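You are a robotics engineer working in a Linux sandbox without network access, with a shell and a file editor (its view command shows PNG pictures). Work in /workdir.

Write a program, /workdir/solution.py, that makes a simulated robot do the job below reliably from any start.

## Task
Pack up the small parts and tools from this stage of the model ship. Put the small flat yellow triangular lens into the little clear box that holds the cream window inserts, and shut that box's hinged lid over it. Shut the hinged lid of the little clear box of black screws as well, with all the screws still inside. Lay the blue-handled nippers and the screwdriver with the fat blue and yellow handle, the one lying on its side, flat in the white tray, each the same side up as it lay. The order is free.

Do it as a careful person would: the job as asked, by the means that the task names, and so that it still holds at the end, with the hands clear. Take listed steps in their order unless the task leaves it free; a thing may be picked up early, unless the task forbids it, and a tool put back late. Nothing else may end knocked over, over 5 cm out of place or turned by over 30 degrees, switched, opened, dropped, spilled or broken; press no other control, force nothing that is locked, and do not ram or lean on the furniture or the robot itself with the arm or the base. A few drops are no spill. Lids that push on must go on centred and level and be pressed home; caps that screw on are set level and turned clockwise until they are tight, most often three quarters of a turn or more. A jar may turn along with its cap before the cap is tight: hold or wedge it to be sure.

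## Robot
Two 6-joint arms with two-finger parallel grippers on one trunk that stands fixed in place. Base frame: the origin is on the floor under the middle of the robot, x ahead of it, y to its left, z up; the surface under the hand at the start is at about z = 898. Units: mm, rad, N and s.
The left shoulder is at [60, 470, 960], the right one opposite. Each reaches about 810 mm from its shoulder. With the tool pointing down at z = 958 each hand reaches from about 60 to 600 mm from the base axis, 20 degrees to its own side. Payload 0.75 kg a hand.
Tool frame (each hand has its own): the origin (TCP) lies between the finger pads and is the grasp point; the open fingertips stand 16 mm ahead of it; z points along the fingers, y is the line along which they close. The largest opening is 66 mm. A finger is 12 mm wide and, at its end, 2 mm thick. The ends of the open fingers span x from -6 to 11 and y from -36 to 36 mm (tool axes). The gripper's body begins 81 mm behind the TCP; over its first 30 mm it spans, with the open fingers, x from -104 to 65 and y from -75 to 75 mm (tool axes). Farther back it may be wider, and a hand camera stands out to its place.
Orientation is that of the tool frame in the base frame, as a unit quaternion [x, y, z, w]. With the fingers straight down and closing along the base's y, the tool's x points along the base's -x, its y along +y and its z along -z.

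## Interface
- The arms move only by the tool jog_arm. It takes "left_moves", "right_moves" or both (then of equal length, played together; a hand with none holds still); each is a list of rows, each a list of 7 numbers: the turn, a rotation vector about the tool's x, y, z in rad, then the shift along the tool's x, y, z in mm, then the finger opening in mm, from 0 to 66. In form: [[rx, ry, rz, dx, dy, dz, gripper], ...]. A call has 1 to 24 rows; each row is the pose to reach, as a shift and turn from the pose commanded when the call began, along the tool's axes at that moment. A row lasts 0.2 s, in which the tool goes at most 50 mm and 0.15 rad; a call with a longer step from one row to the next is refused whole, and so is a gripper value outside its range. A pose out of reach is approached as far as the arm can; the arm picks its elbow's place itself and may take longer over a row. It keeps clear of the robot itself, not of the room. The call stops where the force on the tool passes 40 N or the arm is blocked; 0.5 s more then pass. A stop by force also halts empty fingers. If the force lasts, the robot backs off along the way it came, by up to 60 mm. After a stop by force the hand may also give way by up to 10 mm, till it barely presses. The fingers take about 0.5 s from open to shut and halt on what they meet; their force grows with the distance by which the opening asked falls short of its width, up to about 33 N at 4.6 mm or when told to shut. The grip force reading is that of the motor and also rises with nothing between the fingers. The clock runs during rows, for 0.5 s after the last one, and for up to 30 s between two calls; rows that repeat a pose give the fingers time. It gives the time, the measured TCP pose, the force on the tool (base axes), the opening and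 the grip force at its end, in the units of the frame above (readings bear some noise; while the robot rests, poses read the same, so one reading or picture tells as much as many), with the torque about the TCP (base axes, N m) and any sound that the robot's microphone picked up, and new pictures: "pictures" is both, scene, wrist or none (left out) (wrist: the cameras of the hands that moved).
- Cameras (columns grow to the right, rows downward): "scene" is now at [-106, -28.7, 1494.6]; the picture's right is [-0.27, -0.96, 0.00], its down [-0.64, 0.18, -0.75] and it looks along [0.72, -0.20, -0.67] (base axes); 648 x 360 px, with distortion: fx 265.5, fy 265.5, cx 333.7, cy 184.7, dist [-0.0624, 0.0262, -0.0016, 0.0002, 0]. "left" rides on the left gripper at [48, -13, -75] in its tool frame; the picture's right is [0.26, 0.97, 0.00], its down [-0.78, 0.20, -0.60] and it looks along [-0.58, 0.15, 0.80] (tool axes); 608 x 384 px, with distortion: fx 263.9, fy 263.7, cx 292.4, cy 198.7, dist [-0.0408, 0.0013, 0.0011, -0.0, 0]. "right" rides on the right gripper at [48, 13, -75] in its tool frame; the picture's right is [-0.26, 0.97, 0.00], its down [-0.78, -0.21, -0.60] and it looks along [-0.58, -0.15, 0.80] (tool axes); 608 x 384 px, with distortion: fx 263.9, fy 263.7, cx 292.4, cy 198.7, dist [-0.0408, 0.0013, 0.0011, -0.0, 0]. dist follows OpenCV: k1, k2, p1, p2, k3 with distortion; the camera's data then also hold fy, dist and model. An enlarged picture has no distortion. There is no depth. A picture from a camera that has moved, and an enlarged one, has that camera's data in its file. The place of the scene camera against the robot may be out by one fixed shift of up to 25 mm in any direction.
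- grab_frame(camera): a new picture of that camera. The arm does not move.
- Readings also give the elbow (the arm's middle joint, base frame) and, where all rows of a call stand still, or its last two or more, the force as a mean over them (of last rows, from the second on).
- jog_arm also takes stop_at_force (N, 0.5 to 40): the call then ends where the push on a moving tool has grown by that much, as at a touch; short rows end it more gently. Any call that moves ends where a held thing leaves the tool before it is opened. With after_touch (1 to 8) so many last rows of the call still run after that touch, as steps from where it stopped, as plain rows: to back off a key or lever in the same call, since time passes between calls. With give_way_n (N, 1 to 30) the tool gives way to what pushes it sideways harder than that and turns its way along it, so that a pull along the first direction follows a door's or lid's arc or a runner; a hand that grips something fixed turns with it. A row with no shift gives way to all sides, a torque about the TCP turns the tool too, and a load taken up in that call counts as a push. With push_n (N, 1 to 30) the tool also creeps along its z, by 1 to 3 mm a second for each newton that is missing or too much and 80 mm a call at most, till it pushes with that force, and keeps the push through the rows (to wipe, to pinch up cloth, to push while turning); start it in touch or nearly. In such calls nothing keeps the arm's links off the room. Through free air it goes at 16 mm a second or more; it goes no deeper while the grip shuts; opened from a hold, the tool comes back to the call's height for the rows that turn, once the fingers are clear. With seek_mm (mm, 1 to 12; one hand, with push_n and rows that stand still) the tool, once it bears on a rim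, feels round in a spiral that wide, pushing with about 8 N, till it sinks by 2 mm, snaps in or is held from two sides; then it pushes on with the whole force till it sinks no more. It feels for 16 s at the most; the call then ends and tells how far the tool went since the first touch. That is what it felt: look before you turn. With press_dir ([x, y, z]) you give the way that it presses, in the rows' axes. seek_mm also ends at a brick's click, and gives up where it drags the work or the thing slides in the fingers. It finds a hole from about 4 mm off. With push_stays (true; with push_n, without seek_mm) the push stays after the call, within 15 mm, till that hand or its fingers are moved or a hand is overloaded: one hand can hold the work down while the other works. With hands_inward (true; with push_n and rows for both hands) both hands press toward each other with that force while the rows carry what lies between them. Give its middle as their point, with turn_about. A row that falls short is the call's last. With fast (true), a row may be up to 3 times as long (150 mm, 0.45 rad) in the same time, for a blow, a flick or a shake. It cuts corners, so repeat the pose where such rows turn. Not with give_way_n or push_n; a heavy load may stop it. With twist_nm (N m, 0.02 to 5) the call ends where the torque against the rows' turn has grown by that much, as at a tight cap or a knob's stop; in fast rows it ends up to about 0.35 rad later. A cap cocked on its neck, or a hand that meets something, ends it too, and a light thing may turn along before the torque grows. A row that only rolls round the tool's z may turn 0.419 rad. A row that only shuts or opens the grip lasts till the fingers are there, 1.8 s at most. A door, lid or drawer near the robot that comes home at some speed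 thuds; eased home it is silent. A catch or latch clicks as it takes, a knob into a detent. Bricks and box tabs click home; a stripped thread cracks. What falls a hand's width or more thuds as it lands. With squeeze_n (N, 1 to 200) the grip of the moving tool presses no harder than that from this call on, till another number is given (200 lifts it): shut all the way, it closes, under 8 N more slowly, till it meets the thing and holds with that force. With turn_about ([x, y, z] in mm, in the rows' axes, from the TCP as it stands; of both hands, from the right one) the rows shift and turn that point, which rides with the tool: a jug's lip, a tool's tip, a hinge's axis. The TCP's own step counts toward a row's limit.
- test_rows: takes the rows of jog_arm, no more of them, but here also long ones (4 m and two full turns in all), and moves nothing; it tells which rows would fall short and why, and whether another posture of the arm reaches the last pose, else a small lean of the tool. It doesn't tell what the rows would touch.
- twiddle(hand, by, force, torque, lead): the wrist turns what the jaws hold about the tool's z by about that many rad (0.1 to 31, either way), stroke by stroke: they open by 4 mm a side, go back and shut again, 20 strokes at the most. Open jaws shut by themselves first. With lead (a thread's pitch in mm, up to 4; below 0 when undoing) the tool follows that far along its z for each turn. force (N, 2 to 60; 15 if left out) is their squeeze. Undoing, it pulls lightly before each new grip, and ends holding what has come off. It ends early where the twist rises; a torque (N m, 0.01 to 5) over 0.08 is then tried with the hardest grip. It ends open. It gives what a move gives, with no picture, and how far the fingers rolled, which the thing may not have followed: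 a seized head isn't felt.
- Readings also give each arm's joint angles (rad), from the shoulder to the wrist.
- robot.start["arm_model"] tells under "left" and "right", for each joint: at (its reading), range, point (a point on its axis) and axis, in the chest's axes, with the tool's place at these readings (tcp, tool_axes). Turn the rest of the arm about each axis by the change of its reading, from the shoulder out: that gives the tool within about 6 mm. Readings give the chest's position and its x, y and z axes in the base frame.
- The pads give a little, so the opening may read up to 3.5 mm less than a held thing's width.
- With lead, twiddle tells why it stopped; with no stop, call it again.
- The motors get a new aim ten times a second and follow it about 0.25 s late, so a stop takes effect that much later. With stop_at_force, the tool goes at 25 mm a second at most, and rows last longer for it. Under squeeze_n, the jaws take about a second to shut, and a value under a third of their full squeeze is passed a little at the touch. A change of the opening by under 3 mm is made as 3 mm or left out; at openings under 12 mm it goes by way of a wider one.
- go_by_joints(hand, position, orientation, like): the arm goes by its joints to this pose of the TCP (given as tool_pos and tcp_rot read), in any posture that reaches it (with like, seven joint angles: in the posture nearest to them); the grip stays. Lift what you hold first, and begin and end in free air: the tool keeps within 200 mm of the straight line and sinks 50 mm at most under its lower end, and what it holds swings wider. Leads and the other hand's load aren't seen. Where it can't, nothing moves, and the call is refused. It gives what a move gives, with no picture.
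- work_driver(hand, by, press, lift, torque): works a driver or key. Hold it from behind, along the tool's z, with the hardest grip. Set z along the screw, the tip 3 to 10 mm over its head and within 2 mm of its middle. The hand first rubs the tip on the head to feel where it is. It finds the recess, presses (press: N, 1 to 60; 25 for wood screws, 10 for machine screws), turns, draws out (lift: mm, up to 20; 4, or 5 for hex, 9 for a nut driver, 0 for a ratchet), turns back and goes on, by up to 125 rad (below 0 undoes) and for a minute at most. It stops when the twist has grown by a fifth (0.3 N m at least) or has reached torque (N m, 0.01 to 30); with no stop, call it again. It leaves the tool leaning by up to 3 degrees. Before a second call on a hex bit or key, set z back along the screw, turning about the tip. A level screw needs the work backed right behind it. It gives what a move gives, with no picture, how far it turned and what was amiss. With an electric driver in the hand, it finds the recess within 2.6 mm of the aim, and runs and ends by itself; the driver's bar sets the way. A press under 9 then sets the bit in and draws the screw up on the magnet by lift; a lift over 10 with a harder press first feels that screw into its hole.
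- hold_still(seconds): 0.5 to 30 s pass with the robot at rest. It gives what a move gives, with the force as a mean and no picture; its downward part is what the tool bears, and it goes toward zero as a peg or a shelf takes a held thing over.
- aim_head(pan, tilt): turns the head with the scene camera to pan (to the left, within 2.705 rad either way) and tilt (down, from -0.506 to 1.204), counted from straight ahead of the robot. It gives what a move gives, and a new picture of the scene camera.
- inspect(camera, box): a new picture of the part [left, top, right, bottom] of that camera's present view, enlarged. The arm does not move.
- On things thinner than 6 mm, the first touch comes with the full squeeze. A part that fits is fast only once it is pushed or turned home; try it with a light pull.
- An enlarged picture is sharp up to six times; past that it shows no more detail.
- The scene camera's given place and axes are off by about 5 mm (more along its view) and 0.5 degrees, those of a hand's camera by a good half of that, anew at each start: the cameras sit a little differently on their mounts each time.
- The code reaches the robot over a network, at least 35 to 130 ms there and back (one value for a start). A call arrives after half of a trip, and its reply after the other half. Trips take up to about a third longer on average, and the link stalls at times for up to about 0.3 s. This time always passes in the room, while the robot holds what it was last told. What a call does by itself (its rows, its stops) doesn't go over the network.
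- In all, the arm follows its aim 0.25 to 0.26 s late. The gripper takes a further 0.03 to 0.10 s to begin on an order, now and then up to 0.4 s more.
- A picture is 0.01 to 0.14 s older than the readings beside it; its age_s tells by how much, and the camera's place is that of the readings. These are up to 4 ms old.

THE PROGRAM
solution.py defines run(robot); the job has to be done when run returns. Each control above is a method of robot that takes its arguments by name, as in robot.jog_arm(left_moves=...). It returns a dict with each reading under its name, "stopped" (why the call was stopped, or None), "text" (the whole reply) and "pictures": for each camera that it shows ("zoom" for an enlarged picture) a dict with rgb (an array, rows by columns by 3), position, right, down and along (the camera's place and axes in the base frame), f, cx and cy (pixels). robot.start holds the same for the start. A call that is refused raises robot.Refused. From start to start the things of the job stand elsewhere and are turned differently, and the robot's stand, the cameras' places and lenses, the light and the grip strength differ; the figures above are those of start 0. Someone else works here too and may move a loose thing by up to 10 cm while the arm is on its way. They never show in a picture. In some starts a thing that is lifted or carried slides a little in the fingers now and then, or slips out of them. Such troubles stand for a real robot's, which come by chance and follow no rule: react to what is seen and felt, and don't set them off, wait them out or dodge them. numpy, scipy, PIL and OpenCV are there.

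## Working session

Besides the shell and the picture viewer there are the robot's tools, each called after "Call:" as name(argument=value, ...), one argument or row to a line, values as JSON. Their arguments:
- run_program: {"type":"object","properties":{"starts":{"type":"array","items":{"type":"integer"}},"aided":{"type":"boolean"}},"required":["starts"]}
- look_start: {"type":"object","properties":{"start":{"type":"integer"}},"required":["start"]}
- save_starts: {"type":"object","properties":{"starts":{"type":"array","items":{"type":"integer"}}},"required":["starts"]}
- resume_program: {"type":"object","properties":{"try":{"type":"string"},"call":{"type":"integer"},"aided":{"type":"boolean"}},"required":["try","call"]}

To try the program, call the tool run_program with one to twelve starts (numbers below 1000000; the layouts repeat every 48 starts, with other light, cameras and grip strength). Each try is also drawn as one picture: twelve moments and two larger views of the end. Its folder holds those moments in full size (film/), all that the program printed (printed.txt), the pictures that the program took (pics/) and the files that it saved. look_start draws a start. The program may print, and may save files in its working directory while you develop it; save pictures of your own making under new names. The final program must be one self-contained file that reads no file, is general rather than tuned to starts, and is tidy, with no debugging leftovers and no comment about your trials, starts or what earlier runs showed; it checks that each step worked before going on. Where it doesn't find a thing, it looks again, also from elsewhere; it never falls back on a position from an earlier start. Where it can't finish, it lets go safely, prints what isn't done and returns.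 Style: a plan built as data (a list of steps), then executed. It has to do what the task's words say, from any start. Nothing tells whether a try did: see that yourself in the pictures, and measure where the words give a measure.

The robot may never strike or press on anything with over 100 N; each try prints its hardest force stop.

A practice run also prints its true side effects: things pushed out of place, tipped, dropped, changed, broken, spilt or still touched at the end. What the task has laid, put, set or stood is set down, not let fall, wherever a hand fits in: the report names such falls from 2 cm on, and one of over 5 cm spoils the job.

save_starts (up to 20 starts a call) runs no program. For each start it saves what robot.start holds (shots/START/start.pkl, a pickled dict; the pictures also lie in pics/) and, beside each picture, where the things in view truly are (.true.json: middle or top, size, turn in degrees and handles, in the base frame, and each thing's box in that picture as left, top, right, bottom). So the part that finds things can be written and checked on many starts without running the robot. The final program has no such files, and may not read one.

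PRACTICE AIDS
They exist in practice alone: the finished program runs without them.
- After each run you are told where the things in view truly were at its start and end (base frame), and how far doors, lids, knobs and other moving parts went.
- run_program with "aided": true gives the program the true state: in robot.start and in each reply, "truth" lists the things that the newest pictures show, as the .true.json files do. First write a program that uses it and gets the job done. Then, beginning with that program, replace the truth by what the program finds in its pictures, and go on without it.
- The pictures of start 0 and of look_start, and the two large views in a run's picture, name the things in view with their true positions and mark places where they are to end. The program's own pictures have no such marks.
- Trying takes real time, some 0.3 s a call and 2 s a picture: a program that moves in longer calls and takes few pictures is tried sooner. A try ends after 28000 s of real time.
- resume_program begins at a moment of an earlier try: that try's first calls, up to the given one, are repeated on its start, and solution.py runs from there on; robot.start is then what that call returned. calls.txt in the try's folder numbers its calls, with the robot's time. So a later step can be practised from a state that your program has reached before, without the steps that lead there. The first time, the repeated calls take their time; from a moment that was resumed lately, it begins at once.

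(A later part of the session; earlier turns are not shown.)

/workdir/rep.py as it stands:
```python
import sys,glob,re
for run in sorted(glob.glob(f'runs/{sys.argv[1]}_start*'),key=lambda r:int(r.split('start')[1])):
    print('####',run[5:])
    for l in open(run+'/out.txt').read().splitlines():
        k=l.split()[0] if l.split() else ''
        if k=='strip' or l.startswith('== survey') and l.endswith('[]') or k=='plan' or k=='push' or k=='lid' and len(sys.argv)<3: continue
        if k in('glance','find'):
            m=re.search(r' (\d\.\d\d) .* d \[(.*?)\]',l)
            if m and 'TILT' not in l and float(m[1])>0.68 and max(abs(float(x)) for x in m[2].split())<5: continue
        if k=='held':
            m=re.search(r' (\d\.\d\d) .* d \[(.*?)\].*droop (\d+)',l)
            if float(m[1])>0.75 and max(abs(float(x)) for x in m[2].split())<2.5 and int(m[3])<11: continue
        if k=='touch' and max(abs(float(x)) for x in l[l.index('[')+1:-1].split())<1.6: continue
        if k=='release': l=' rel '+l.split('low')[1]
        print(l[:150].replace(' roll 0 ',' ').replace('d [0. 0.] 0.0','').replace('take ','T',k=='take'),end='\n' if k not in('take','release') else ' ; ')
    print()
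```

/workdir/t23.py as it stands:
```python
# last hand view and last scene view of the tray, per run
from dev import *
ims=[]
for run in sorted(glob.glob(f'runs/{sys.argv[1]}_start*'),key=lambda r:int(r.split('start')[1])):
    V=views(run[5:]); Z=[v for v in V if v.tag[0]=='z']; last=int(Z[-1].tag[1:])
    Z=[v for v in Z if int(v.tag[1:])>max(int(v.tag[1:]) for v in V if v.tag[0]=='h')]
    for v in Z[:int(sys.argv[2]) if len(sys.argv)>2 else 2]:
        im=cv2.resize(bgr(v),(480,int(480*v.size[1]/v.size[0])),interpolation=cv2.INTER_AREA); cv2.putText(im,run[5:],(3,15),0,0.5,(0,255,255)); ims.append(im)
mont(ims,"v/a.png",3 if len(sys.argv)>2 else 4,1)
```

Call:
run_program(
  starts=[57,67,69,71,72,74,75,79,81,82,83,48],
)

```text
start 57: the program ran to its end; ended at 402 s after 234 calls; force stops 0; side effects: none; picture: runs/027_start57/film.png
truly, at the start (base frame, mm): yellow lens middle [293.0, 61.0, 898.0], turned 10.0 degrees; window box middle [397.0, 78.0, 905.0], turned -23.0 degrees; window box lid middle [412.0, 113.0, 939.0], turned to 105.0 degrees (shut 0.0, open 150.0); screw box lid middle [427.0, -10.0, 938.0], turned to 105.0 degrees (shut 0.0, open 178.0); sprue nippers middle [510.0, -30.0, 902.0], turned -90.0 degrees; parts tray top [430.0, -160.0, 900.0], turned 0.0 degrees; cross-head screwdriver middle [321.0, -70.0, 910.0], turned -17.0 degrees; window insert middle [383.0, 83.0, 903.0], turned 80.0 degrees; window insert middle [379.0, 70.0, 903.0], turned 144.0 degrees; window insert middle [390.0, 97.0, 903.0], turned 109.0 degrees; window insert middle [397.0, 76.0, 903.0], turned 65.0 degrees; window insert middle [393.0, 64.0, 903.0], turned 151.0 degrees; window insert middle [405.0, 91.0, 903.0],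 turned 115.0 degrees; screw box middle [390.0, -10.0, 905.0], turned -90.0 degrees; window insert middle [405.0, 60.0, 903.0], turned 100.0 degrees; window insert middle [410.0, 70.0, 903.0], turned 104.0 degrees
truly, at the end (base frame, mm): yellow lens middle [399.0, 77.0, 905.0], turned 75.0 degrees; window box middle [398.0, 74.0, 905.0], turned -23.0 degrees; window box lid middle [398.0, 74.0, 916.0], turned to -0.0 degrees (shut 0.0, open 150.0); screw box lid middle [385.0, -14.0, 917.0], turned to -0.0 degrees (shut 0.0, open 178.0); sprue nippers middle [430.0, -178.0, 905.0], turned -179.0 degrees; parts tray top [430.0, -161.0, 900.0], turned 0.0 degrees; cross-head screwdriver middle [426.0, -160.0, 914.0], turned -6.0 degrees; port frame screw middle [254.0, -636.0, 913.0], turned to 0.0 degrees (shut 0.0, open 3240.0); metal ship frame middle [335.0, -680.0, 903.0], turned -90.0 degrees; starboard frame screw middle [254.0, -724.0, 913.0], turned to 0.0 degrees (shut 0.0, open 3240.0); bridge deck middle [348.0, 713.0, 907.0], turned -90.0 degrees; model holder stand middle [560.0, -442.0, 930.0], turned -90.0 degrees; pipette middle [543.0, 508.0, 905.0], turned 8.0 degrees; parts tray middle [430.0, -161.0, 907.0], turned 0.0 degrees; black pigment tub middle [534.0, -589.0, 922.0], turned -90.0 degrees; cable clip middle [557.0, 405.0, 906.0], turned -62.0 degrees
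truly, parts that move: window box lid turns from 0 (shut) to 150 (open) degrees: 105 at the start, -0 to 105 on the way, -0 at the end; screw box lid turns from 0 (shut) to 178 (open) degrees: 105 at the start, -0 to 105 on the way, -0 at the end; nipper handle turns from 0 (shut) to 16 (open) degrees: -0 at the start, -0 to -0 on the way, -0 at the end; work light key slides from 0 (shut) to 1 (open) mm: -0 at the start, -0 to -0 on the way, -0 at the end; tweezers leg turns from 0 (shut) to 5 (open) degrees: -0 at the start, -0 to -0 on the way, -0 at the end; port frame screw turns from 0 (shut) to 3240 (open) degrees: 0 at the start, 0 to 0 on the way, 0 at the end; starboard frame screw turns from 0 (shut) to 3240 (open) degrees: 0 at the start, 0 to 0 on the way, 0 at the end

start 67: the program ran to its end; ended at 398 s after 223 calls; force stops 0; side effects: none; picture: runs/027_start67/film.png
truly, at the start (base frame, mm): yellow lens middle [340.0, 66.0, 898.0], turned -59.0 degrees; window box middle [450.0, 103.0, 905.0], turned 36.0 degrees; window box lid middle [427.0, 134.0, 939.0], turned to 105.0 degrees (shut 0.0, open 150.0); screw box lid middle [427.0, -110.0, 938.0], turned to 105.0 degrees (shut 0.0, open 178.0); sprue nippers middle [480.0, -79.0, 901.0], turned 110.0 degrees; parts tray top [430.0, -260.0, 900.0], turned 0.0 degrees; cross-head screwdriver middle [321.0, -170.0, 910.0], turned -17.0 degrees; screw box middle [390.0, -110.0, 905.0], turned -90.0 degrees; parts tray middle [430.0, -260.0, 907.0], turned 0.0 degrees; window insert middle [430.0, 106.0, 903.0], turned 169.0 degrees; window insert middle [439.0, 93.0, 903.0], turned 140.0 degrees; window insert middle [443.0, 116.0, 903.0], turned 175.0 degrees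; window insert middle [448.0, 84.0, 903.0], turned -156.0 degrees; window insert middle [451.0, 102.0, 903.0], turned 125.0 degrees; window insert middle [453.0, 123.0, 903.0], turned -150.0 degrees; window insert middle [460.0, 92.0, 903.0], turned -149.0 degrees
truly, at the end (base frame, mm): yellow lens middle [454.0, 98.0, 905.0], turned -58.0 degrees; window box middle [451.0, 101.0, 905.0], turned 37.0 degrees; window box lid middle [451.0, 101.0, 916.0], turned to -0.0 degrees (shut 0.0, open 150.0); screw box lid middle [387.0, -110.0, 917.0], turned to -0.0 degrees (shut 0.0, open 178.0); sprue nippers middle [430.0, -240.0, 905.0], turned 0.0 degrees; parts tray top [429.0, -262.0, 900.0], turned 0.0 degrees; cross-head screwdriver middle [434.0, -264.0, 914.0], turned -173.0 degrees; bridge deck middle [348.0, 613.0, 907.0], turned -90.0 degrees; nipper handle middle [439.0, -286.0, 905.0], turned to -0.0 degrees (shut 0.0, open 16.0); parts tray middle [429.0, -262.0, 907.0], turned 0.0 degrees; pipette middle [543.0, 408.0, 905.0], turned 8.0 degrees; model holder stand middle [560.0, -542.0, 930.0], turned -90.0 degrees; water bottle cap middle [350.0, 810.0, 1051.0], turned -90.0 degrees; mixing cup middle [581.0, 391.0, 920.0], turned -50.0 degrees; cable clip middle [557.0, 305.0, 906.0], turned -62.0 degrees; screw box middle [387.0, -110.0, 905.0], turned -89.0 degrees
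truly, parts that move: window box lid turns from 0 (shut) to 150 (open) degrees: 105 at the start, -0 to 105 on the way, -0 at the end; screw box lid turns from 0 (shut) to 178 (open) degrees: 105 at the start, -0 to 105 on the way, -0 at the end; nipper handle turns from 0 (shut) to 16 (open) degrees: -0 at the start, -0 to -0 on the way, -0 at the end; work light key slides from 0 (shut) to 1 (open) mm: -0 at the start, -0 to -0 on the way, -0 at the end; tweezers leg turns from 0 (shut) to 5 (open) degrees: -0 at the start, -0 to -0 on the way, -0 at the end

start 69: the program ran to its end; ended at 467 s after 274 calls; force stops 0; side effects: none; picture: runs/027_start69/film.png
truly, at the start (base frame, mm): yellow lens middle [305.0, 107.0, 898.0], turned -95.0 degrees; window box middle [370.0, 153.0, 905.0], turned -116.0 degrees; window box lid middle [405.0, 136.0, 939.0], turned to 105.0 degrees (shut 0.0, open 150.0); screw box lid middle [477.0, -10.0, 938.0], turned to 105.0 degrees (shut 0.0, open 178.0); sprue nippers middle [544.0, 38.0, 902.0], turned 91.0 degrees; parts tray top [480.0, -160.0, 900.0], turned 0.0 degrees; cross-head screwdriver middle [371.0, -70.0, 910.0], turned -17.0 degrees; window insert middle [352.0, 146.0, 903.0], turned 8.0 degrees; window insert middle [356.0, 158.0, 903.0], turned 59.0 degrees; window insert middle [362.0, 140.0, 903.0], turned 12.0 degrees; window insert middle [368.0, 153.0, 903.0], turned -27.0 degrees; window insert middle [363.0, 171.0, 903.0], turned 52.0 degrees; window insert middle [376.0, 134.0, 903.0], turned 58.0 degrees; window insert middle [375.0, 167.0, 903.0], turned -13.0 degrees; window insert middle [383.0, 145.0, 903.0], turned 23.0 degrees; window insert middle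 [389.0, 159.0, 903.0], turned 16.0 degrees
truly, at the end (base frame, mm): yellow lens middle [367.0, 150.0, 905.0], turned -147.0 degrees; window box middle [370.0, 154.0, 905.0], turned -117.0 degrees; window box lid middle [370.0, 154.0, 916.0], turned to -0.0 degrees (shut 0.0, open 150.0); screw box lid middle [434.0, -10.0, 917.0], turned to -0.0 degrees (shut 0.0, open 178.0); sprue nippers middle [480.0, -180.0, 905.0], turned -179.0 degrees; parts tray top [480.0, -160.0, 900.0], turned 0.0 degrees; cross-head screwdriver middle [477.0, -162.0, 914.0], turned -5.0 degrees; window insert middle [363.0, 172.0, 903.0], turned 51.0 degrees; window insert middle [357.0, 159.0, 903.0], turned 58.0 degrees; metal ship frame middle [385.0, -680.0, 903.0], turned -90.0 degrees; window insert middle [376.0, 168.0, 903.0], turned -13.0 degrees; window insert middle [352.0, 147.0, 903.0], turned 7.0 degrees; window insert middle [390.0, 160.0, 903.0], turned 16.0 degrees; window insert middle [362.0, 141.0, 903.0], turned 11.0 degrees; window insert middle [383.0, 146.0, 903.0], turned 22.0 degrees; window insert middle [376.0, 135.0, 903.0], turned 57.0 degrees
truly, parts that move: window box lid turns from 0 (shut) to 150 (open) degrees: 105 at the start, -0 to 105 on the way, -0 at the end; screw box lid turns from 0 (shut) to 178 (open) degrees: 105 at the start, -0 to 105 on the way, -0 at the end; nipper handle turns from 0 (shut) to 16 (open) degrees: -0 at the start, -0 to -0 on the way, -0 at the end

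start 71: the program ran to its end; ended at 386 s after 265 calls; force stops 0; side effects: none; picture: runs/027_start71/film.png
truly, at the start (base frame, mm): yellow lens middle [271.0, 200.0, 898.0], turned 76.0 degrees; window box middle [353.0, 189.0, 905.0], turned -123.0 degrees; window box lid middle [385.0, 168.0, 939.0], turned to 105.0 degrees (shut 0.0, open 150.0); screw box lid middle [427.0, -10.0, 938.0], turned to 105.0 degrees (shut 0.0, open 178.0); sprue nippers middle [510.0, -30.0, 902.0], turned -90.0 degrees; parts tray top [430.0, -160.0, 900.0], turned 0.0 degrees; cross-head screwdriver middle [321.0, -70.0, 910.0], turned -17.0 degrees; window insert middle [348.0, 208.0, 903.0], turned 45.0 degrees; window insert middle [360.0, 202.0, 903.0], turned -20.0 degrees; window insert middle [340.0, 196.0, 903.0], turned 51.0 degrees; window insert middle [351.0, 190.0, 903.0], turned -34.0 degrees; window insert middle [373.0, 193.0, 903.0], turned 9.0 degrees; window insert middle [334.0, 184.0, 903.0], turned 0.0 degrees; window insert middle [343.0, 177.0, 903.0], turned 4.0 degrees; window insert middle [365.0, 179.0, 903.0], turned 16.0 degrees; window insert middle [357.0, 169.0, 903.0], turned 51.0 degrees
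truly, at the end (base frame, mm): yellow lens middle [354.0, 196.0, 904.0], turned 36.0 degrees; window box middle [351.0, 190.0, 905.0], turned -123.0 degrees; window box lid middle [351.0, 190.0, 916.0], turned to -0.0 degrees (shut 0.0, open 150.0); screw box lid middle [388.0, -11.0, 917.0], turned to -0.0 degrees (shut 0.0, open 178.0); sprue nippers middle [430.0, -179.0, 905.0], turned 180.0 degrees; parts tray top [430.0, -160.0, 900.0], turned 0.0 degrees; cross-head screwdriver middle [426.0, -163.0, 914.0], turned -7.0 degrees; port frame screw middle [254.0, -636.0, 913.0], turned to 0.0 degrees (shut 0.0, open 3240.0); window insert middle [347.0, 208.0, 903.0], turned 45.0 degrees; window insert middle [339.0, 196.0, 903.0], turned 52.0 degrees; window insert middle [359.0, 203.0, 903.0], turned -20.0 degrees; window insert middle [333.0, 184.0, 903.0], turned 1.0 degrees; window insert middle [350.0, 190.0, 903.0], turned -34.0 degrees; metal ship frame middle [335.0, -680.0, 903.0], turned -90.0 degrees; window insert middle [342.0, 177.0, 903.0], turned 4.0 degrees; window insert middle [372.0, 193.0, 903.0], turned 7.0 degrees
truly, parts that move: window box lid turns from 0 (shut) to 150 (open) degrees: 105 at the start, -0 to 105 on the way, -0 at the end; screw box lid turns from 0 (shut) to 178 (open) degrees: 105 at the start, -0 to 105 on the way, -0 at the end; nipper handle turns from 0 (shut) to 16 (open) degrees: -0 at the start, -0 to -0 on the way, -0 at the end; tweezers leg turns from 0 (shut) to 5 (open) degrees: -0 at the start, -0 to -0 on the way, -0 at the end; port frame screw turns from 0 (shut) to 3240 (open) degrees: 0 at the start, 0 to 0 on the way, 0 at the end

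start 72: the program ran to its end; ended at 411 s after 224 calls; force stops 0; side effects: none; picture: runs/027_start72/film.png
truly, at the start (base frame, mm): yellow lens middle [333.0, -18.0, 898.0], turned 34.0 degrees; window box middle [445.0, 193.0, 905.0], turned -179.0 degrees; window box lid middle [446.0, 154.0, 939.0], turned to 105.0 degrees (shut 0.0, open 150.0); screw box lid middle [477.0, -60.0, 938.0], turned to 105.0 degrees (shut 0.0, open 178.0); sprue nippers middle [544.0, -59.0, 902.0], turned -68.0 degrees; parts tray top [480.0, -210.0, 900.0], turned 0.0 degrees; cross-head screwdriver middle [371.0, -120.0, 910.0], turned -17.0 degrees; screw box middle [440.0, -60.0, 905.0], turned -90.0 degrees; window insert middle [431.0, 179.0, 903.0], turned -5.0 degrees; window insert middle [430.0, 194.0, 903.0], turned -51.0 degrees; window insert middle [444.0, 178.0, 903.0], turned -40.0 degrees; window insert middle [430.0, 206.0, 903.0], turned -55.0 degrees; window insert middle [445.0, 194.0, 903.0], turned -90.0 degrees; window insert middle [443.0, 207.0, 903.0], turned -4.0 degrees; window insert middle [459.0, 179.0, 903.0], turned -47.0 degrees; window insert middle [458.0, 207.0, 903.0], turned -11.0 degrees
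truly, at the end (base frame, mm): yellow lens middle [443.0, 204.0, 905.0], turned 23.0 degrees; window box middle [446.0, 195.0, 905.0], turned -179.0 degrees; window box lid middle [446.0, 194.0, 916.0], turned to -0.0 degrees (shut 0.0, open 150.0); screw box lid middle [436.0, -60.0, 917.0], turned to -0.0 degrees (shut 0.0, open 178.0); sprue nippers middle [478.0, -230.0, 905.0], turned -179.0 degrees; parts tray top [479.0, -212.0, 900.0], turned 0.0 degrees; cross-head screwdriver middle [473.0, -212.0, 914.0], turned -5.0 degrees; bridge deck middle [398.0, 663.0, 907.0], turned -90.0 degrees; window insert middle [432.0, 207.0, 903.0], turned -55.0 degrees; window insert middle [431.0, 195.0, 903.0], turned -51.0 degrees; window insert middle [445.0, 209.0, 903.0], turned -4.0 degrees; window insert middle [446.0, 195.0, 903.0], turned -90.0 degrees; window insert middle [459.0, 209.0, 903.0], turned -11.0 degrees; window insert middle [432.0, 180.0, 903.0], turned -5.0 degrees; window insert middle [445.0, 179.0, 903.0], turned -40.0 degrees; window insert middle [462.0, 196.0, 903.0], turned -75.0 degrees
truly, parts that move: window box lid turns from 0 (shut) to 150 (open) degrees: 105 at the start, -0 to 105 on the way, -0 at the end; screw box lid turns from 0 (shut) to 178 (open) degrees: 105 at the start, -0 to 105 on the way, -0 at the end; nipper handle turns from 0 (shut) to 16 (open) degrees: -0 at the start, -0 to -0 on the way, -0 at the end; tweezers leg turns from 0 (shut) to 5 (open) degrees: -0 at the start, -0 to -0 on the way, -0 at the end

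start 74: the program ran to its end; ended at 405 s after 261 calls; force stops 0; side effects: none; picture: runs/027_start74/film.png
truly, at the start (base frame, mm): yellow lens middle [394.0, 255.0, 898.0], turned 42.0 degrees; window box middle [334.0, 219.0, 905.0], turned 163.0 degrees; window box lid middle [323.0, 182.0, 939.0], turned to 105.0 degrees (shut 0.0, open 150.0); screw box lid middle [427.0, -10.0, 938.0], turned to 105.0 degrees (shut 0.0, open 178.0); sprue nippers middle [510.0, -30.0, 902.0], turned -90.0 degrees; parts tray top [430.0, -160.0, 900.0], turned 0.0 degrees; cross-head screwdriver middle [321.0, -70.0, 910.0], turned -17.0 degrees; screw box middle [390.0, -10.0, 905.0], turned -90.0 degrees; window insert middle [316.0, 210.0, 903.0], turned -23.0 degrees; window insert middle [320.0, 225.0, 903.0], turned -69.0 degrees; window insert middle [328.0, 205.0, 903.0], turned -58.0 degrees; window insert middle [324.0, 236.0, 903.0], turned -73.0 degrees; window insert middle [334.0, 221.0, 903.0], turned -108.0 degrees; window insert middle [337.0, 233.0, 903.0], turned -22.0 degrees; window insert middle [343.0, 201.0, 903.0], turned -65.0 degrees; window insert middle [349.0, 216.0, 903.0], turned -94.0 degrees
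truly, at the end (base frame, mm): yellow lens middle [339.0, 224.0, 905.0], turned 81.0 degrees; window box middle [334.0, 220.0, 905.0], turned 163.0 degrees; window box lid middle [334.0, 220.0, 916.0], turned to -0.0 degrees (shut 0.0, open 150.0); screw box lid middle [386.0, -12.0, 917.0], turned to -0.0 degrees (shut 0.0, open 178.0); sprue nippers middle [430.0, -183.0, 905.0], turned -180.0 degrees; parts tray top [429.0, -163.0, 900.0], turned 0.0 degrees; cross-head screwdriver middle [426.0, -166.0, 915.0], turned -15.0 degrees; port frame screw middle [254.0, -636.0, 913.0], turned to 0.0 degrees (shut 0.0, open 3240.0); window insert middle [324.0, 236.0, 903.0], turned -73.0 degrees; window insert middle [320.0, 226.0, 903.0], turned -69.0 degrees; window insert middle [337.0, 234.0, 903.0], turned -22.0 degrees; window insert middle [334.0, 221.0, 903.0], turned -108.0 degrees; window insert middle [316.0, 210.0, 903.0], turned -23.0 degrees; window insert middle [353.0, 229.0, 903.0], turned -25.0 degrees; window insert middle [328.0, 206.0, 903.0], turned -58.0 degrees; window insert middle [350.0, 216.0, 903.0], turned -97.0 degrees
truly, parts that move: window box lid turns from 0 (shut) to 150 (open) degrees: 105 at the start, -0 to 105 on the way, -0 at the end; screw box lid turns from 0 (shut) to 178 (open) degrees: 105 at the start, -0 to 105 on the way, -0 at the end; nipper handle turns from 0 (shut) to 16 (open) degrees: -0 at the start, -0 to -0 on the way, -0 at the end; tweezers leg turns from 0 (shut) to 5 (open) degrees: -0 at the start, -0 to -0 on the way, -0 at the end; port frame screw turns from 0 (shut) to 3240 (open) degrees: 0 at the start, 0 to 0 on the way, 0 at the end

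start 75: the program ran to its end; ended at 409 s after 244 calls; force stops 0; side effects: none; picture: runs/027_start75/film.png
truly, at the start (base frame, mm): yellow lens middle [310.0, 67.0, 898.0], turned 160.0 degrees; window box middle [381.0, 182.0, 905.0], turned 151.0 degrees; window box lid middle [362.0, 148.0, 939.0], turned to 105.0 degrees (shut 0.0, open 150.0); screw box lid middle [477.0, -60.0, 938.0], turned to 105.0 degrees (shut 0.0, open 178.0); sprue nippers middle [549.0, -63.0, 903.0], turned 91.0 degrees; parts tray top [480.0, -210.0, 900.0], turned 0.0 degrees; cross-head screwdriver middle [371.0, -120.0, 910.0], turned -17.0 degrees; window insert middle [362.0, 177.0, 903.0], turned -35.0 degrees; window insert middle [372.0, 170.0, 903.0], turned -70.0 degrees; window insert middle [368.0, 191.0, 903.0], turned -81.0 degrees; window insert middle [386.0, 162.0, 903.0], turned -77.0 degrees; window insert middle [381.0, 183.0, 903.0], turned -120.0 degrees; window insert middle [375.0, 200.0, 903.0], turned -85.0 degrees; window insert middle [395.0, 176.0, 903.0], turned -106.0 degrees; window insert middle [387.0, 195.0, 903.0], turned -34.0 degrees; screw box middle [440.0, -60.0, 905.0], turned -90.0 degrees
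truly, at the end (base frame, mm): yellow lens middle [382.0, 182.0, 905.0], turned -121.0 degrees; window box middle [383.0, 184.0, 905.0], turned 151.0 degrees; window box lid middle [383.0, 184.0, 916.0], turned to -0.0 degrees (shut 0.0, open 150.0); screw box lid middle [436.0, -60.0, 917.0], turned to -0.0 degrees (shut 0.0, open 178.0); sprue nippers middle [479.0, -190.0, 905.0], turned 0.0 degrees; parts tray top [480.0, -211.0, 900.0], turned 0.0 degrees; cross-head screwdriver middle [482.0, -213.0, 914.0], turned -173.0 degrees; window insert middle [377.0, 202.0, 903.0], turned -86.0 degrees; window insert middle [370.0, 192.0, 903.0], turned -82.0 degrees; window insert middle [389.0, 197.0, 903.0], turned -35.0 degrees; window insert middle [364.0, 178.0, 903.0], turned -36.0 degrees; bridge deck middle [398.0, 663.0, 907.0], turned -90.0 degrees; window insert middle [374.0, 171.0, 903.0], turned -71.0 degrees; window insert middle [401.0, 189.0, 903.0], turned -42.0 degrees; window insert middle [397.0, 177.0, 903.0], turned -106.0 degrees; window insert middle [388.0, 164.0, 903.0], turned -77.0 degrees
truly, parts that move: window box lid turns from 0 (shut) to 150 (open) degrees: 105 at the start, -0 to 105 on the way, -0 at the end; screw box lid turns from 0 (shut) to 178 (open) degrees: 105 at the start, -0 to 105 on the way, -0 at the end; nipper handle turns from 0 (shut) to 16 (open) degrees: -0 at the start, -0 to -0 on the way, -0 at the end; tweezers leg turns from 0 (shut) to 5 (open) degrees: -0 at the start, -0 to -0 on the way, -0 at the end

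start 79: the program ran to its end; ended at 389 s after 228 calls; force stops 0; side effects: none; picture: runs/027_start79/film.png
truly, at the start (base frame, mm): yellow lens middle [319.0, 53.0, 898.0], turned 84.0 degrees; window box middle [311.0, -74.0, 905.0], turned 143.0 degrees; window box lid middle [288.0, -105.0, 939.0], turned to 105.0 degrees (shut 0.0, open 150.0); screw box lid middle [427.0, -110.0, 938.0], turned to 105.0 degrees (shut 0.0, open 178.0); sprue nippers middle [486.0, -99.0, 901.0], turned 60.0 degrees; parts tray top [430.0, -260.0, 900.0], turned 0.0 degrees; cross-head screwdriver middle [321.0, -170.0, 910.0], turned -17.0 degrees; parts tray middle [430.0, -260.0, 907.0], turned 0.0 degrees; window insert middle [307.0, -55.0, 903.0], turned -94.0 degrees; window insert middle [300.0, -63.0, 903.0], turned -90.0 degrees; window insert middle [319.0, -62.0, 903.0], turned -43.0 degrees; window insert middle [312.0, -73.0, 903.0], turned -129.0 degrees; window insert middle [291.0, -76.0, 903.0], turned -43.0 degrees; window insert middle [330.0, -71.0, 903.0], turned -50.0 degrees; window insert middle [301.0, -85.0, 903.0], turned -79.0 degrees; window insert middle [324.0, -82.0, 903.0], turned -114.0 degrees
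truly, at the end (base frame, mm): yellow lens middle [314.0, -66.0, 905.0], turned 89.0 degrees; window box middle [312.0, -71.0, 905.0], turned 143.0 degrees; window box lid middle [312.0, -71.0, 916.0], turned to -0.0 degrees (shut 0.0, open 150.0); screw box lid middle [388.0, -109.0, 917.0], turned to -0.0 degrees (shut 0.0, open 178.0); sprue nippers middle [430.0, -240.0, 905.0], turned 0.0 degrees; parts tray top [430.0, -260.0, 900.0], turned 0.0 degrees; cross-head screwdriver middle [435.0, -264.0, 914.0], turned -174.0 degrees; bridge deck middle [348.0, 613.0, 907.0], turned -90.0 degrees; nipper handle middle [440.0, -286.0, 905.0], turned to -0.0 degrees (shut 0.0, open 16.0); parts tray middle [430.0, -260.0, 907.0], turned 0.0 degrees; model holder stand middle [560.0, -542.0, 930.0], turned -90.0 degrees; small screw middle [372.0, -125.0, 903.0], turned 140.0 degrees; small screw middle [381.0, -125.0, 903.0], turned -29.0 degrees; small screw middle [389.0, -125.0, 903.0], turned -59.0 degrees; water bottle cap middle [350.0, 810.0, 1051.0], turned -90.0 degrees; window insert middle [314.0, -92.0, 903.0], turned -85.0 degrees
truly, parts that move: window box lid turns from 0 (shut) to 150 (open) degrees: 105 at the start, -0 to 105 on the way, -0 at the end; screw box lid turns from 0 (shut) to 178 (open) degrees: 105 at the start, -0 to 105 on the way, -0 at the end; work light key slides from 0 (shut) to 1 (open) mm: -0 at the start, -0 to -0 on the way, -0 at the end; lamp remote key slides from 0 (shut) to 1 (open) mm: -0 at the start, -0 to -0 on the way, -0 at the end; tweezers leg turns from 0 (shut) to 5 (open) degrees: -0 at the start, -0 to -0 on the way, -0 at the end; nipper handle turns from 0 (shut) to 16 (open) degrees: -0 at the start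, -0 to -0 on the way, -0 at the end

start 81: the program ran to its end; ended at 441 s after 266 calls; force stops 0; side effects: none; picture: runs/027_start81/film.png
truly, at the start (base frame, mm): yellow lens middle [341.0, 4.0, 898.0], turned -126.0 degrees; window box middle [381.0, 115.0, 905.0], turned 4.0 degrees; window box lid middle [378.0, 153.0, 939.0], turned to 105.0 degrees (shut 0.0, open 150.0); screw box lid middle [477.0, -60.0, 938.0], turned to 105.0 degrees (shut 0.0, open 178.0); sprue nippers middle [457.0, 93.0, 901.0], turned 90.0 degrees; parts tray top [480.0, -210.0, 900.0], turned 0.0 degrees; cross-head screwdriver middle [371.0, -120.0, 910.0], turned -17.0 degrees; window insert middle [366.0, 128.0, 903.0], turned 137.0 degrees; window insert middle [366.0, 112.0, 903.0], turned 108.0 degrees; window insert middle [369.0, 100.0, 903.0], turned 172.0 degrees; window insert middle [382.0, 113.0, 903.0], turned 93.0 degrees; window insert middle [382.0, 130.0, 903.0], turned 143.0 degrees; window insert middle [383.0, 101.0, 903.0], turned 179.0 degrees; window insert middle [394.0, 130.0, 903.0], turned 178.0 degrees; window insert middle [396.0, 114.0, 903.0], turned 132.0 degrees; window insert middle [396.0, 103.0, 903.0], turned 128.0 degrees
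truly, at the end (base frame, mm): yellow lens middle [384.0, 117.0, 905.0], turned -172.0 degrees; window box middle [381.0, 113.0, 905.0], turned 4.0 degrees; window box lid middle [381.0, 113.0, 916.0], turned to -0.0 degrees (shut 0.0, open 150.0); screw box lid middle [435.0, -61.0, 917.0], turned to -0.0 degrees (shut 0.0, open 178.0); sprue nippers middle [482.0, -189.0, 905.0], turned 0.0 degrees; parts tray top [481.0, -210.0, 900.0], turned 0.0 degrees; cross-head screwdriver middle [486.0, -213.0, 914.0], turned -173.0 degrees; bridge deck middle [398.0, 663.0, 907.0], turned -90.0 degrees; window insert middle [366.0, 127.0, 903.0], turned 136.0 degrees; window insert middle [382.0, 130.0, 903.0], turned 143.0 degrees; nipper handle middle [491.0, -235.0, 905.0], turned to -0.0 degrees (shut 0.0, open 16.0); window insert middle [395.0, 130.0, 903.0], turned 177.0 degrees; metal ship frame middle [385.0, -730.0, 903.0], turned -90.0 degrees; window insert middle [366.0, 111.0, 903.0], turned 107.0 degrees; parts tray middle [481.0, -210.0, 907.0], turned 0.0 degrees; window insert middle [382.0, 111.0, 903.0], turned 92.0 degrees
truly, parts that move: window box lid turns from 0 (shut) to 150 (open) degrees: 105 at the start, -0 to 105 on the way, -0 at the end; screw box lid turns from 0 (shut) to 178 (open) degrees: 105 at the start, -0 to 105 on the way, -0 at the end; nipper handle turns from 0 (shut) to 16 (open) degrees: -0 at the start, -0 to -0 on the way, -0 at the end; tweezers leg turns from 0 (shut) to 5 (open) degrees: -0 at the start, -0 to -0 on the way, -0 at the end

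start 82: the program ran to its end; ended at 405 s after 250 calls; force stops 0; side effects: none; picture: runs/027_start82/film.png
truly, at the start (base frame, mm): yellow lens middle [324.0, 50.0, 898.0], turned -137.0 degrees; window box middle [339.0, 176.0, 905.0], turned 6.0 degrees; window box lid middle [335.0, 214.0, 939.0], turned to 105.0 degrees (shut 0.0, open 150.0); screw box lid middle [427.0, -10.0, 938.0], turned to 105.0 degrees (shut 0.0, open 178.0); sprue nippers middle [494.0, 6.0, 902.0], turned 84.0 degrees; parts tray top [430.0, -160.0, 900.0], turned 0.0 degrees; cross-head screwdriver middle [321.0, -70.0, 910.0], turned -17.0 degrees; small screw middle [373.0, -26.0, 903.0], turned 139.0 degrees; window insert middle [324.0, 189.0, 903.0], turned 138.0 degrees; small screw middle [374.0, -19.0, 903.0], turned -78.0 degrees; window insert middle [324.0, 173.0, 903.0], turned 109.0 degrees; small screw middle [373.0, -10.0, 903.0], turned 164.0 degrees; window insert middle [339.0, 191.0, 903.0], turned 145.0 degrees; small screw middle [382.0, -26.0, 903.0], turned -31.0 degrees; window insert middle [340.0, 174.0, 903.0], turned 95.0 degrees; window insert middle [327.0, 160.0, 903.0], turned 174.0 degrees
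truly, at the end (base frame, mm): yellow lens middle [343.0, 169.0, 905.0], turned -90.0 degrees; window box middle [342.0, 174.0, 905.0], turned 5.0 degrees; window box lid middle [342.0, 174.0, 916.0], turned to -0.0 degrees (shut 0.0, open 150.0); screw box lid middle [385.0, -11.0, 917.0], turned to -0.0 degrees (shut 0.0, open 178.0); sprue nippers middle [430.0, -137.0, 905.0], turned 0.0 degrees; parts tray top [431.0, -158.0, 900.0], turned 0.0 degrees; cross-head screwdriver middle [434.0, -161.0, 914.0], turned -173.0 degrees; port frame screw middle [254.0, -636.0, 913.0], turned to 0.0 degrees (shut 0.0, open 3240.0); window insert middle [326.0, 187.0, 903.0], turned 138.0 degrees; window insert middle [342.0, 189.0, 903.0], turned 144.0 degrees; window insert middle [355.0, 190.0, 903.0], turned 179.0 degrees; window insert middle [326.0, 172.0, 903.0], turned 109.0 degrees; metal ship frame middle [335.0, -680.0, 903.0], turned -90.0 degrees; window insert middle [357.0, 174.0, 903.0], turned 133.0 degrees; window insert middle [330.0, 159.0, 903.0], turned 173.0 degrees; window insert middle [344.0, 160.0, 903.0], turned -180.0 degrees
truly, parts that move: window box lid turns from 0 (shut) to 150 (open) degrees: 105 at the start, -0 to 105 on the way, -0 at the end; screw box lid turns from 0 (shut) to 178 (open) degrees: 105 at the start, -0 to 105 on the way, -0 at the end; nipper handle turns from 0 (shut) to 16 (open) degrees: -0 at the start, -0 to -0 on the way, -0 at the end; tweezers leg turns from 0 (shut) to 5 (open) degrees: -0 at the start, -0 to -0 on the way, -0 at the end; port frame screw turns from 0 (shut) to 3240 (open) degrees: 0 at the start, 0 to 0 on the way, 0 at the end

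start 83: the program ran to its end; ended at 441 s after 253 calls; force stops 0; side effects: none; picture: runs/027_start83/film.png
truly, at the start (base frame, mm): yellow lens middle [249.0, 35.0, 898.0], turned -87.0 degrees; window box middle [433.0, 84.0, 905.0], turned -170.0 degrees; window box lid middle [440.0, 46.0, 939.0], turned to 105.0 degrees (shut 0.0, open 150.0); screw box lid middle [427.0, -110.0, 938.0], turned to 105.0 degrees (shut 0.0, open 178.0); sprue nippers middle [480.0, -75.0, 901.0], turned -87.0 degrees; parts tray top [430.0, -260.0, 900.0], turned 0.0 degrees; cross-head screwdriver middle [321.0, -170.0, 910.0], turned -17.0 degrees; small screw middle [374.0, -118.0, 903.0], turned -78.0 degrees; screw box middle [390.0, -110.0, 905.0], turned -90.0 degrees; window insert middle [418.0, 83.0, 903.0], turned -43.0 degrees; window insert middle [417.0, 94.0, 903.0], turned -47.0 degrees; window insert middle [421.0, 68.0, 903.0], turned 4.0 degrees; window insert middle [429.0, 98.0, 903.0], turned 4.0 degrees; window insert middle [432.0, 85.0, 903.0], turned -81.0 degrees; window insert middle [434.0, 69.0, 903.0], turned -31.0 degrees; parts tray middle [430.0, -260.0, 907.0], turned 0.0 degrees
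truly, at the end (base frame, mm): yellow lens middle [427.0, 90.0, 905.0], turned 156.0 degrees; window box middle [433.0, 86.0, 905.0], turned -170.0 degrees; window box lid middle [433.0, 86.0, 916.0], turned to -0.0 degrees (shut 0.0, open 150.0); screw box lid middle [388.0, -108.0, 917.0], turned to -0.0 degrees (shut 0.0, open 178.0); sprue nippers middle [430.0, -240.0, 905.0], turned 0.0 degrees; parts tray top [429.0, -262.0, 900.0], turned 0.0 degrees; cross-head screwdriver middle [434.0, -263.0, 914.0], turned -174.0 degrees; bridge deck middle [348.0, 613.0, 907.0], turned -90.0 degrees; nipper handle middle [439.0, -286.0, 905.0], turned to -0.0 degrees (shut 0.0, open 16.0); parts tray middle [429.0, -262.0, 907.0], turned 0.0 degrees; port frame screw middle [254.0, -736.0, 913.0], turned to 0.0 degrees (shut 0.0, open 3240.0); white charging plug middle [526.0, 469.0, 900.0], turned 180.0 degrees; pipette middle [543.0, 408.0, 905.0], turned 8.0 degrees; model holder stand middle [560.0, -542.0, 930.0], turned -90.0 degrees; water bottle cap middle [350.0, 810.0, 1051.0], turned -90.0 degrees; small screw middle [380.0, -116.0, 903.0], turned 149.0 degrees
truly, parts that move: window box lid turns from 0 (shut) to 150 (open) degrees: 105 at the start, -0 to 105 on the way, -0 at the end; screw box lid turns from 0 (shut) to 178 (open) degrees: 105 at the start, -0 to 105 on the way, -0 at the end; nipper handle turns from 0 (shut) to 16 (open) degrees: -0 at the start, -0 to -0 on the way, -0 at the end; work light key slides from 0 (shut) to 1 (open) mm: -0 at the start, -0 to -0 on the way, -0 at the end; port frame screw turns from 0 (shut) to 3240 (open) degrees: 0 at the start, 0 to 0 on the way, 0 at the end
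put the lens in the box of inserts: the yellow lens isn't where it was

start 48: the program ran to its end; ended at 389 s after 230 calls; force stops 0; side effects: none; picture: runs/027_start48/film.png
truly, at the start (base frame, mm): yellow lens middle [396.0, 116.0, 898.0], turned 36.0 degrees; window box middle [477.0, 83.0, 905.0], turned 158.0 degrees; window box lid middle [463.0, 47.0, 939.0], turned to 105.0 degrees (shut 0.0, open 150.0); screw box lid middle [477.0, -110.0, 938.0], turned to 105.0 degrees (shut 0.0, open 178.0); sprue nippers middle [560.0, -130.0, 902.0], turned -90.0 degrees; parts tray top [480.0, -260.0, 900.0], turned 0.0 degrees; cross-head screwdriver middle [371.0, -170.0, 910.0], turned -17.0 degrees; screw box middle [440.0, -110.0, 905.0], turned -90.0 degrees; parts tray middle [480.0, -260.0, 907.0], turned 0.0 degrees; window insert middle [458.0, 75.0, 903.0], turned -28.0 degrees; nipper handle middle [515.0, -139.0, 901.0], turned to -0.0 degrees (shut 0.0, open 16.0); window insert middle [470.0, 70.0, 903.0], turned -63.0 degrees; window insert middle [477.0, 85.0, 903.0], turned -113.0 degrees; window insert middle [481.0, 97.0, 903.0], turned -27.0 degrees; window insert middle [495.0, 91.0, 903.0], turned -34.0 degrees; strip of black tape middle [599.0, -261.0, 900.0], turned -90.0 degrees
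truly, at the end (base frame, mm): yellow lens middle [479.0, 94.0, 905.0], turned 100.0 degrees; window box middle [478.0, 88.0, 905.0], turned 156.0 degrees; window box lid middle [478.0, 88.0, 916.0], turned to -0.0 degrees (shut 0.0, open 150.0); screw box lid middle [440.0, -108.0, 917.0], turned to -0.0 degrees (shut 0.0, open 178.0); sprue nippers middle [479.0, -281.0, 905.0], turned -180.0 degrees; parts tray top [480.0, -262.0, 900.0], turned 0.0 degrees; cross-head screwdriver middle [475.0, -264.0, 914.0], turned -6.0 degrees; bridge deck middle [398.0, 613.0, 907.0], turned -90.0 degrees; parts tray middle [480.0, -262.0, 907.0], turned 0.0 degrees; nipper handle middle [469.0, -236.0, 905.0], turned to -0.0 degrees (shut 0.0, open 16.0); pipette middle [593.0, 408.0, 905.0], turned 8.0 degrees; model holder stand middle [610.0, -542.0, 930.0], turned -90.0 degrees; small screw middle [431.0, -108.0, 903.0], turned 130.0 degrees; metal ship frame middle [385.0, -780.0, 903.0], turned -90.0 degrees; screw box middle [439.0, -108.0, 905.0], turned -90.0 degrees; small screw middle [440.0, -110.0, 903.0], turned -135.0 degrees
truly, parts that move: window box lid turns from 0 (shut) to 150 (open) degrees: 105 at the start, -0 to 105 on the way, -0 at the end; screw box lid turns from 0 (shut) to 178 (open) degrees: 105 at the start, -0 to 105 on the way, -0 at the end; nipper handle turns from 0 (shut) to 16 (open) degrees: -0 at the start, -0 to -0 on the way, -0 at the end; work light key slides from 0 (shut) to 1 (open) mm: -0 at the start, -0 to -0 on the way, -0 at the end; lamp remote key slides from 0 (shut) to 1 (open) mm: -0 at the start, -0 to -0 on the way, -0 at the end; tweezers leg turns from 0 (shut) to 5 (open) degrees: -0 at the start, -0 to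 -0 on the way, -0 at the end
```

```bash
cd /workdir; python3 rep.py 027 | cut -c1-330; python3 t23.py 027
```

```text
#### 027_start48
T98 yellow lens left lean 0 flip 0 [-2.  3.  1.] ;  held 126 0.74 w 16.0 d [0.2 0.1 0. ] [-0.   1.6  0.1] droop 2
 rel  7.7 ; T163 nippers right lean 15 flip 3 [ 38. -20.   4.] ;  rel  3.2 ; T198 screwdriver right lean 0 flip 3 [-28.   0.  12.] ;  rel  3.8 ; 
#### 027_start57
T102 yellow lens left lean 0 flip 0 [-2.  3.  1.] ;  touch [-0.3 -0.7 -2.1]
 rel  7.6 ; T171 nippers right lean 25 flip 3 [ 38. -20.   4.] ;  touch [0.8 1.6 0.3]
 rel  3.7 ; T205 screwdriver right lean 0 flip 3 [-28.   0.  12.] ;  rel  4.1 ; 
#### 027_start67
T98 yellow lens left lean 0 flip 3 [-2.  3.  1.] ;  held 112 0.53 w 16.0 d [0. 0. 0.] [0. 0. 0.] droop 0
 held 115 0.63 w 16.0 d [ 0. -0.  0.] [ 0.  11.7 -0.1] droop 12
 held 118 0.63 w 16.0 d [-0. -0.  0.] [ 0.1 12.  -0.2] droop 12
 rel  7.1 ; T157 nippers right lean 30 flip 0 [ 38. -20.   4.] ;  touch [ 1.7 -0.1  1.1]
 rel  4.1 ; T194 screwdriver right lean 0 flip 3 [-28.   0.  12.] ;  rel  3.9 ; 
#### 027_start69
T101 yellow lens left lean 0 flip 0 [-4. -0.  1.] ;  touch [-0.  -0.1 -2.2]
 held 119 0.30 w 15.6 d [0. 0. 0.] [0. 0. 0.] droop 0
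 held 122 0.30 w 15.6 d [0. 0. 0.] [0. 0. 0.] droop 0
 held 125 0.35 w 15.6 d [0. 0. 0.] [0. 0. 0.] droop 0
 rel  9.7 ; T166 nippers left lean 35 flip 3 [38. 20.  4.] ;  rel  1.0 ; T211 nippers right lean 25 flip 3 [38. 20.  4.] ;  rel  4.2 ; T245 screwdriver right lean 0 flip 3 [-28.   0.  12.] ;  rel  4.5 ; 
#### 027_start71
T97 yellow lens left lean 0 flip 3 [-4. -0.  1.] ;  rel  8.0 ;  find low lens None 0.00 [356.3 196.1   7. ] 42    
 find low lens 25 0.66 [353.8 195.8   7. ] 164 d [-2.5 -0.4] 122.1   
 find low lens None 0.00 [353.8 195.8   7. ] 164    
T177 nippers right lean 25 flip 3 [ 38. -20.   4.] ;  rel  3.5 ;  find low lens 25 0.66 [353.6 195.8   7. ] 165 d [-0.2  0. ] 0.6   
 find low lens None 0.00 [353.6 195.8   7. ] 165    
T226 screwdriver right lean 0 flip 3 [-28.   0.  12.] ;  rel  4.0 ;  find low lens 25 0.64 [353.6 195.8   7. ] 165 d [-0.1  0. ] 0.5   
 find low lens None 0.00 [353.6 195.8   7. ] 165    

#### 027_start72
T98 yellow lens left lean 15 flip 3 [ 3. -2.  1.] ;  rel  7.1 ; T159 nippers right lean 30 flip 3 [ 38. -20.   4.] ;  rel  4.3 ; T195 screwdriver right lean 0 flip 3 [-28.   0.  12.] ;  rel  3.6 ; 
#### 027_start74
T98 yellow lens left lean 0 flip 3 [ 4. -0.  1.] ;  held 113 0.54 w 16.0 d [0. 0. 0.] [0. 0. 0.] droop 0
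 held 116 0.54 w 16.0 d [0. 0. 0.] [0. 0. 0.] droop 0
 held 119 0.53 w 16.0 d [0. 0. 0.] [0. 0. 0.] droop 0
 rel  8.8 ;  find low lens 25 0.68 [336.3 215.4   7. ] 81 d [ 0.9 -1.8] 6.0   
 find low lens None 0.00 [336.3 215.4   7. ] 81    
 find low lens 25 0.61 [336.5 215.3   7. ] 82 d [ 0.2 -0.1] 1.3   
 find low lens None 0.00 [336.5 215.3   7. ] 82    
T177 nippers right lean 25 flip 3 [ 38. -20.   4.] ;  rel  4.4 ;  find low lens 25 0.61 [336.5 215.3   7. ] 83 d [ 0.1 -0. ] 0.2   
 find low lens None 0.00 [336.5 215.3   7. ] 83    
T222 screwdriver right lean 0 flip 3 [-28.   0.  12.] ;  rel  3.7 ;  find low lens 25 0.62 [336.6 215.4   7. ] 83 d [0.1 0.1] 0.1   
 find low lens None 0.00 [336.6 215.4   7. ] 83    

#### 027_start75
 find nippers 25 0.00 [ 573.6 -102.9    0. ] 93    
 find nippers None 0.93 [495.5 -41.8   0. ] 44 d [-78.1  61. ] -49.2   
T107 yellow lens left lean 0 flip 0 [-2.  3.  1.] ;  rel  7.6 ; T173 nippers right lean 40 flip 0 [ 38. -20.   4.] ;  held 199 0.73 w 6.1 d [-0.3  0.   0.3] [ 0.5 -1.   0.2] droop 1
 held 202 0.70 w 6.1 d [-0.5 -0.   0.5] [ 0.7 -1.4 -0. ] droop 2
 rel  3.8 ; T213 screwdriver right lean 5 flip 3 [-28.   0.  12.] ;  rel  3.5 ; 
#### 027_start79
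T98 yellow lens left lean 0 flip 0 [-2.  3.  1.] ;  touch [-0.4  0.3 -2. ]
 rel  6.5 ; T163 nippers right lean 15 flip 0 [ 38. -20.   4.] ;  touch [-1.7 -1.  -0.2]
 rel  4.0 ; T199 screwdriver right lean 0 flip 3 [-28.   0.  12.] ;  rel  4.1 ; 
#### 027_start81
T100 yellow lens left lean 5 flip 0 [ 3. -2.  1.] ;  held 121 0.87 w 19.5 d [ 0.1 -0.  -0. ] [-0.  10.7  0. ] droop 11
 rel  9.0 ;  find low lens 25 0.80 [375.8 125.7   7. ] -32 d [-0.7  6.5] 123.8   
T163 nippers left lean 10 flip 3 [38. 20.  4.] ;  rel  0.8 ; T201 nippers right lean 10 flip 0 [38. 20.  4.] ;  held 218 0.72 w 6.2 d [-0.2  0.1  0.1] [-0.2 -0.5 -0.7] droop 0
 rel  3.5 ; T235 screwdriver right lean 5 flip 3 [-28.   0.  12.] ;  held 252 0.85 w 22.6 d [ 5.3  0.2 -0.2] [0.  4.7 0.4] droop 5
 held 255 0.85 w 22.6 d [ 5.1  0.2 -0.1] [0.1 4.7 0.6] droop 5
 touch [1.1 0.5 2.2]
 rel  5.6 ; 
#### 027_start82
T100 yellow lens left lean 0 flip 3 [-2.  3.  1.] ;  touch [ 0.7 -1.7  0.2]
 held 119 0.66 w 16.1 d [ 0.3  0.  -0.1] [-0.   9.6  0.1] droop 10
 held 122 0.17 w 16.1 d [ 0.3  0.  -0.1] [-0.   9.6  0.1] droop 10
 held 125 0.08 w 16.1 d [ 0.3  0.  -0.1] [-0.   9.6  0.1] droop 10
 rel  7.6 ; T168 nippers right lean 40 flip 0 [ 38. -20.   4.] ;  held 196 0.73 w 6.3 d [-0.2 -0.   0.4] [ 1.2 -0.8 -0.1] droop 1
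 held 199 0.67 w 6.3 d [-0.1 -0.   0.5] [ 1.4 -1.4 -0.1] droop 2
 glance tray 20 0.60 [ 429.5 -155.3    0. ] 1 d [-0.   0.4] 0.3   
 rel  4.7 ; T211 screwdriver right lean 5 flip 3 [-28.   0.  12.] ;  rel  3.2 ; 
#### 027_start83
T98 yellow lens left lean 0 flip 3 [-2.  3.  1.] ;  glance low lens 20 0.00 [241.2  33.3   0. ] -87    
!! put the lens in the box of inserts: the yellow lens isn't where it was
 find low lens 25 0.00 [241.2  33.3   0. ] -87    
 find low lens None 0.98 [257.1 -15.1   0. ] -85 d [ 15.9 -48.4] 1.5   
T123 yellow lens left lean 0 flip 3 [-4. -0.  1.] ;  held 145 0.71 w 15.6 d [ 0.6  0.1 -0.1] [ 0.  10.2  0.4] droop 10
 rel  7.1 ; T183 nippers right lean 10 flip 3 [ 38. -20.   4.] ;  rel  3.6 ; T224 screwdriver right lean 0 flip 3 [-28.   0.  12.] ;  rel  3.5 ; 
```

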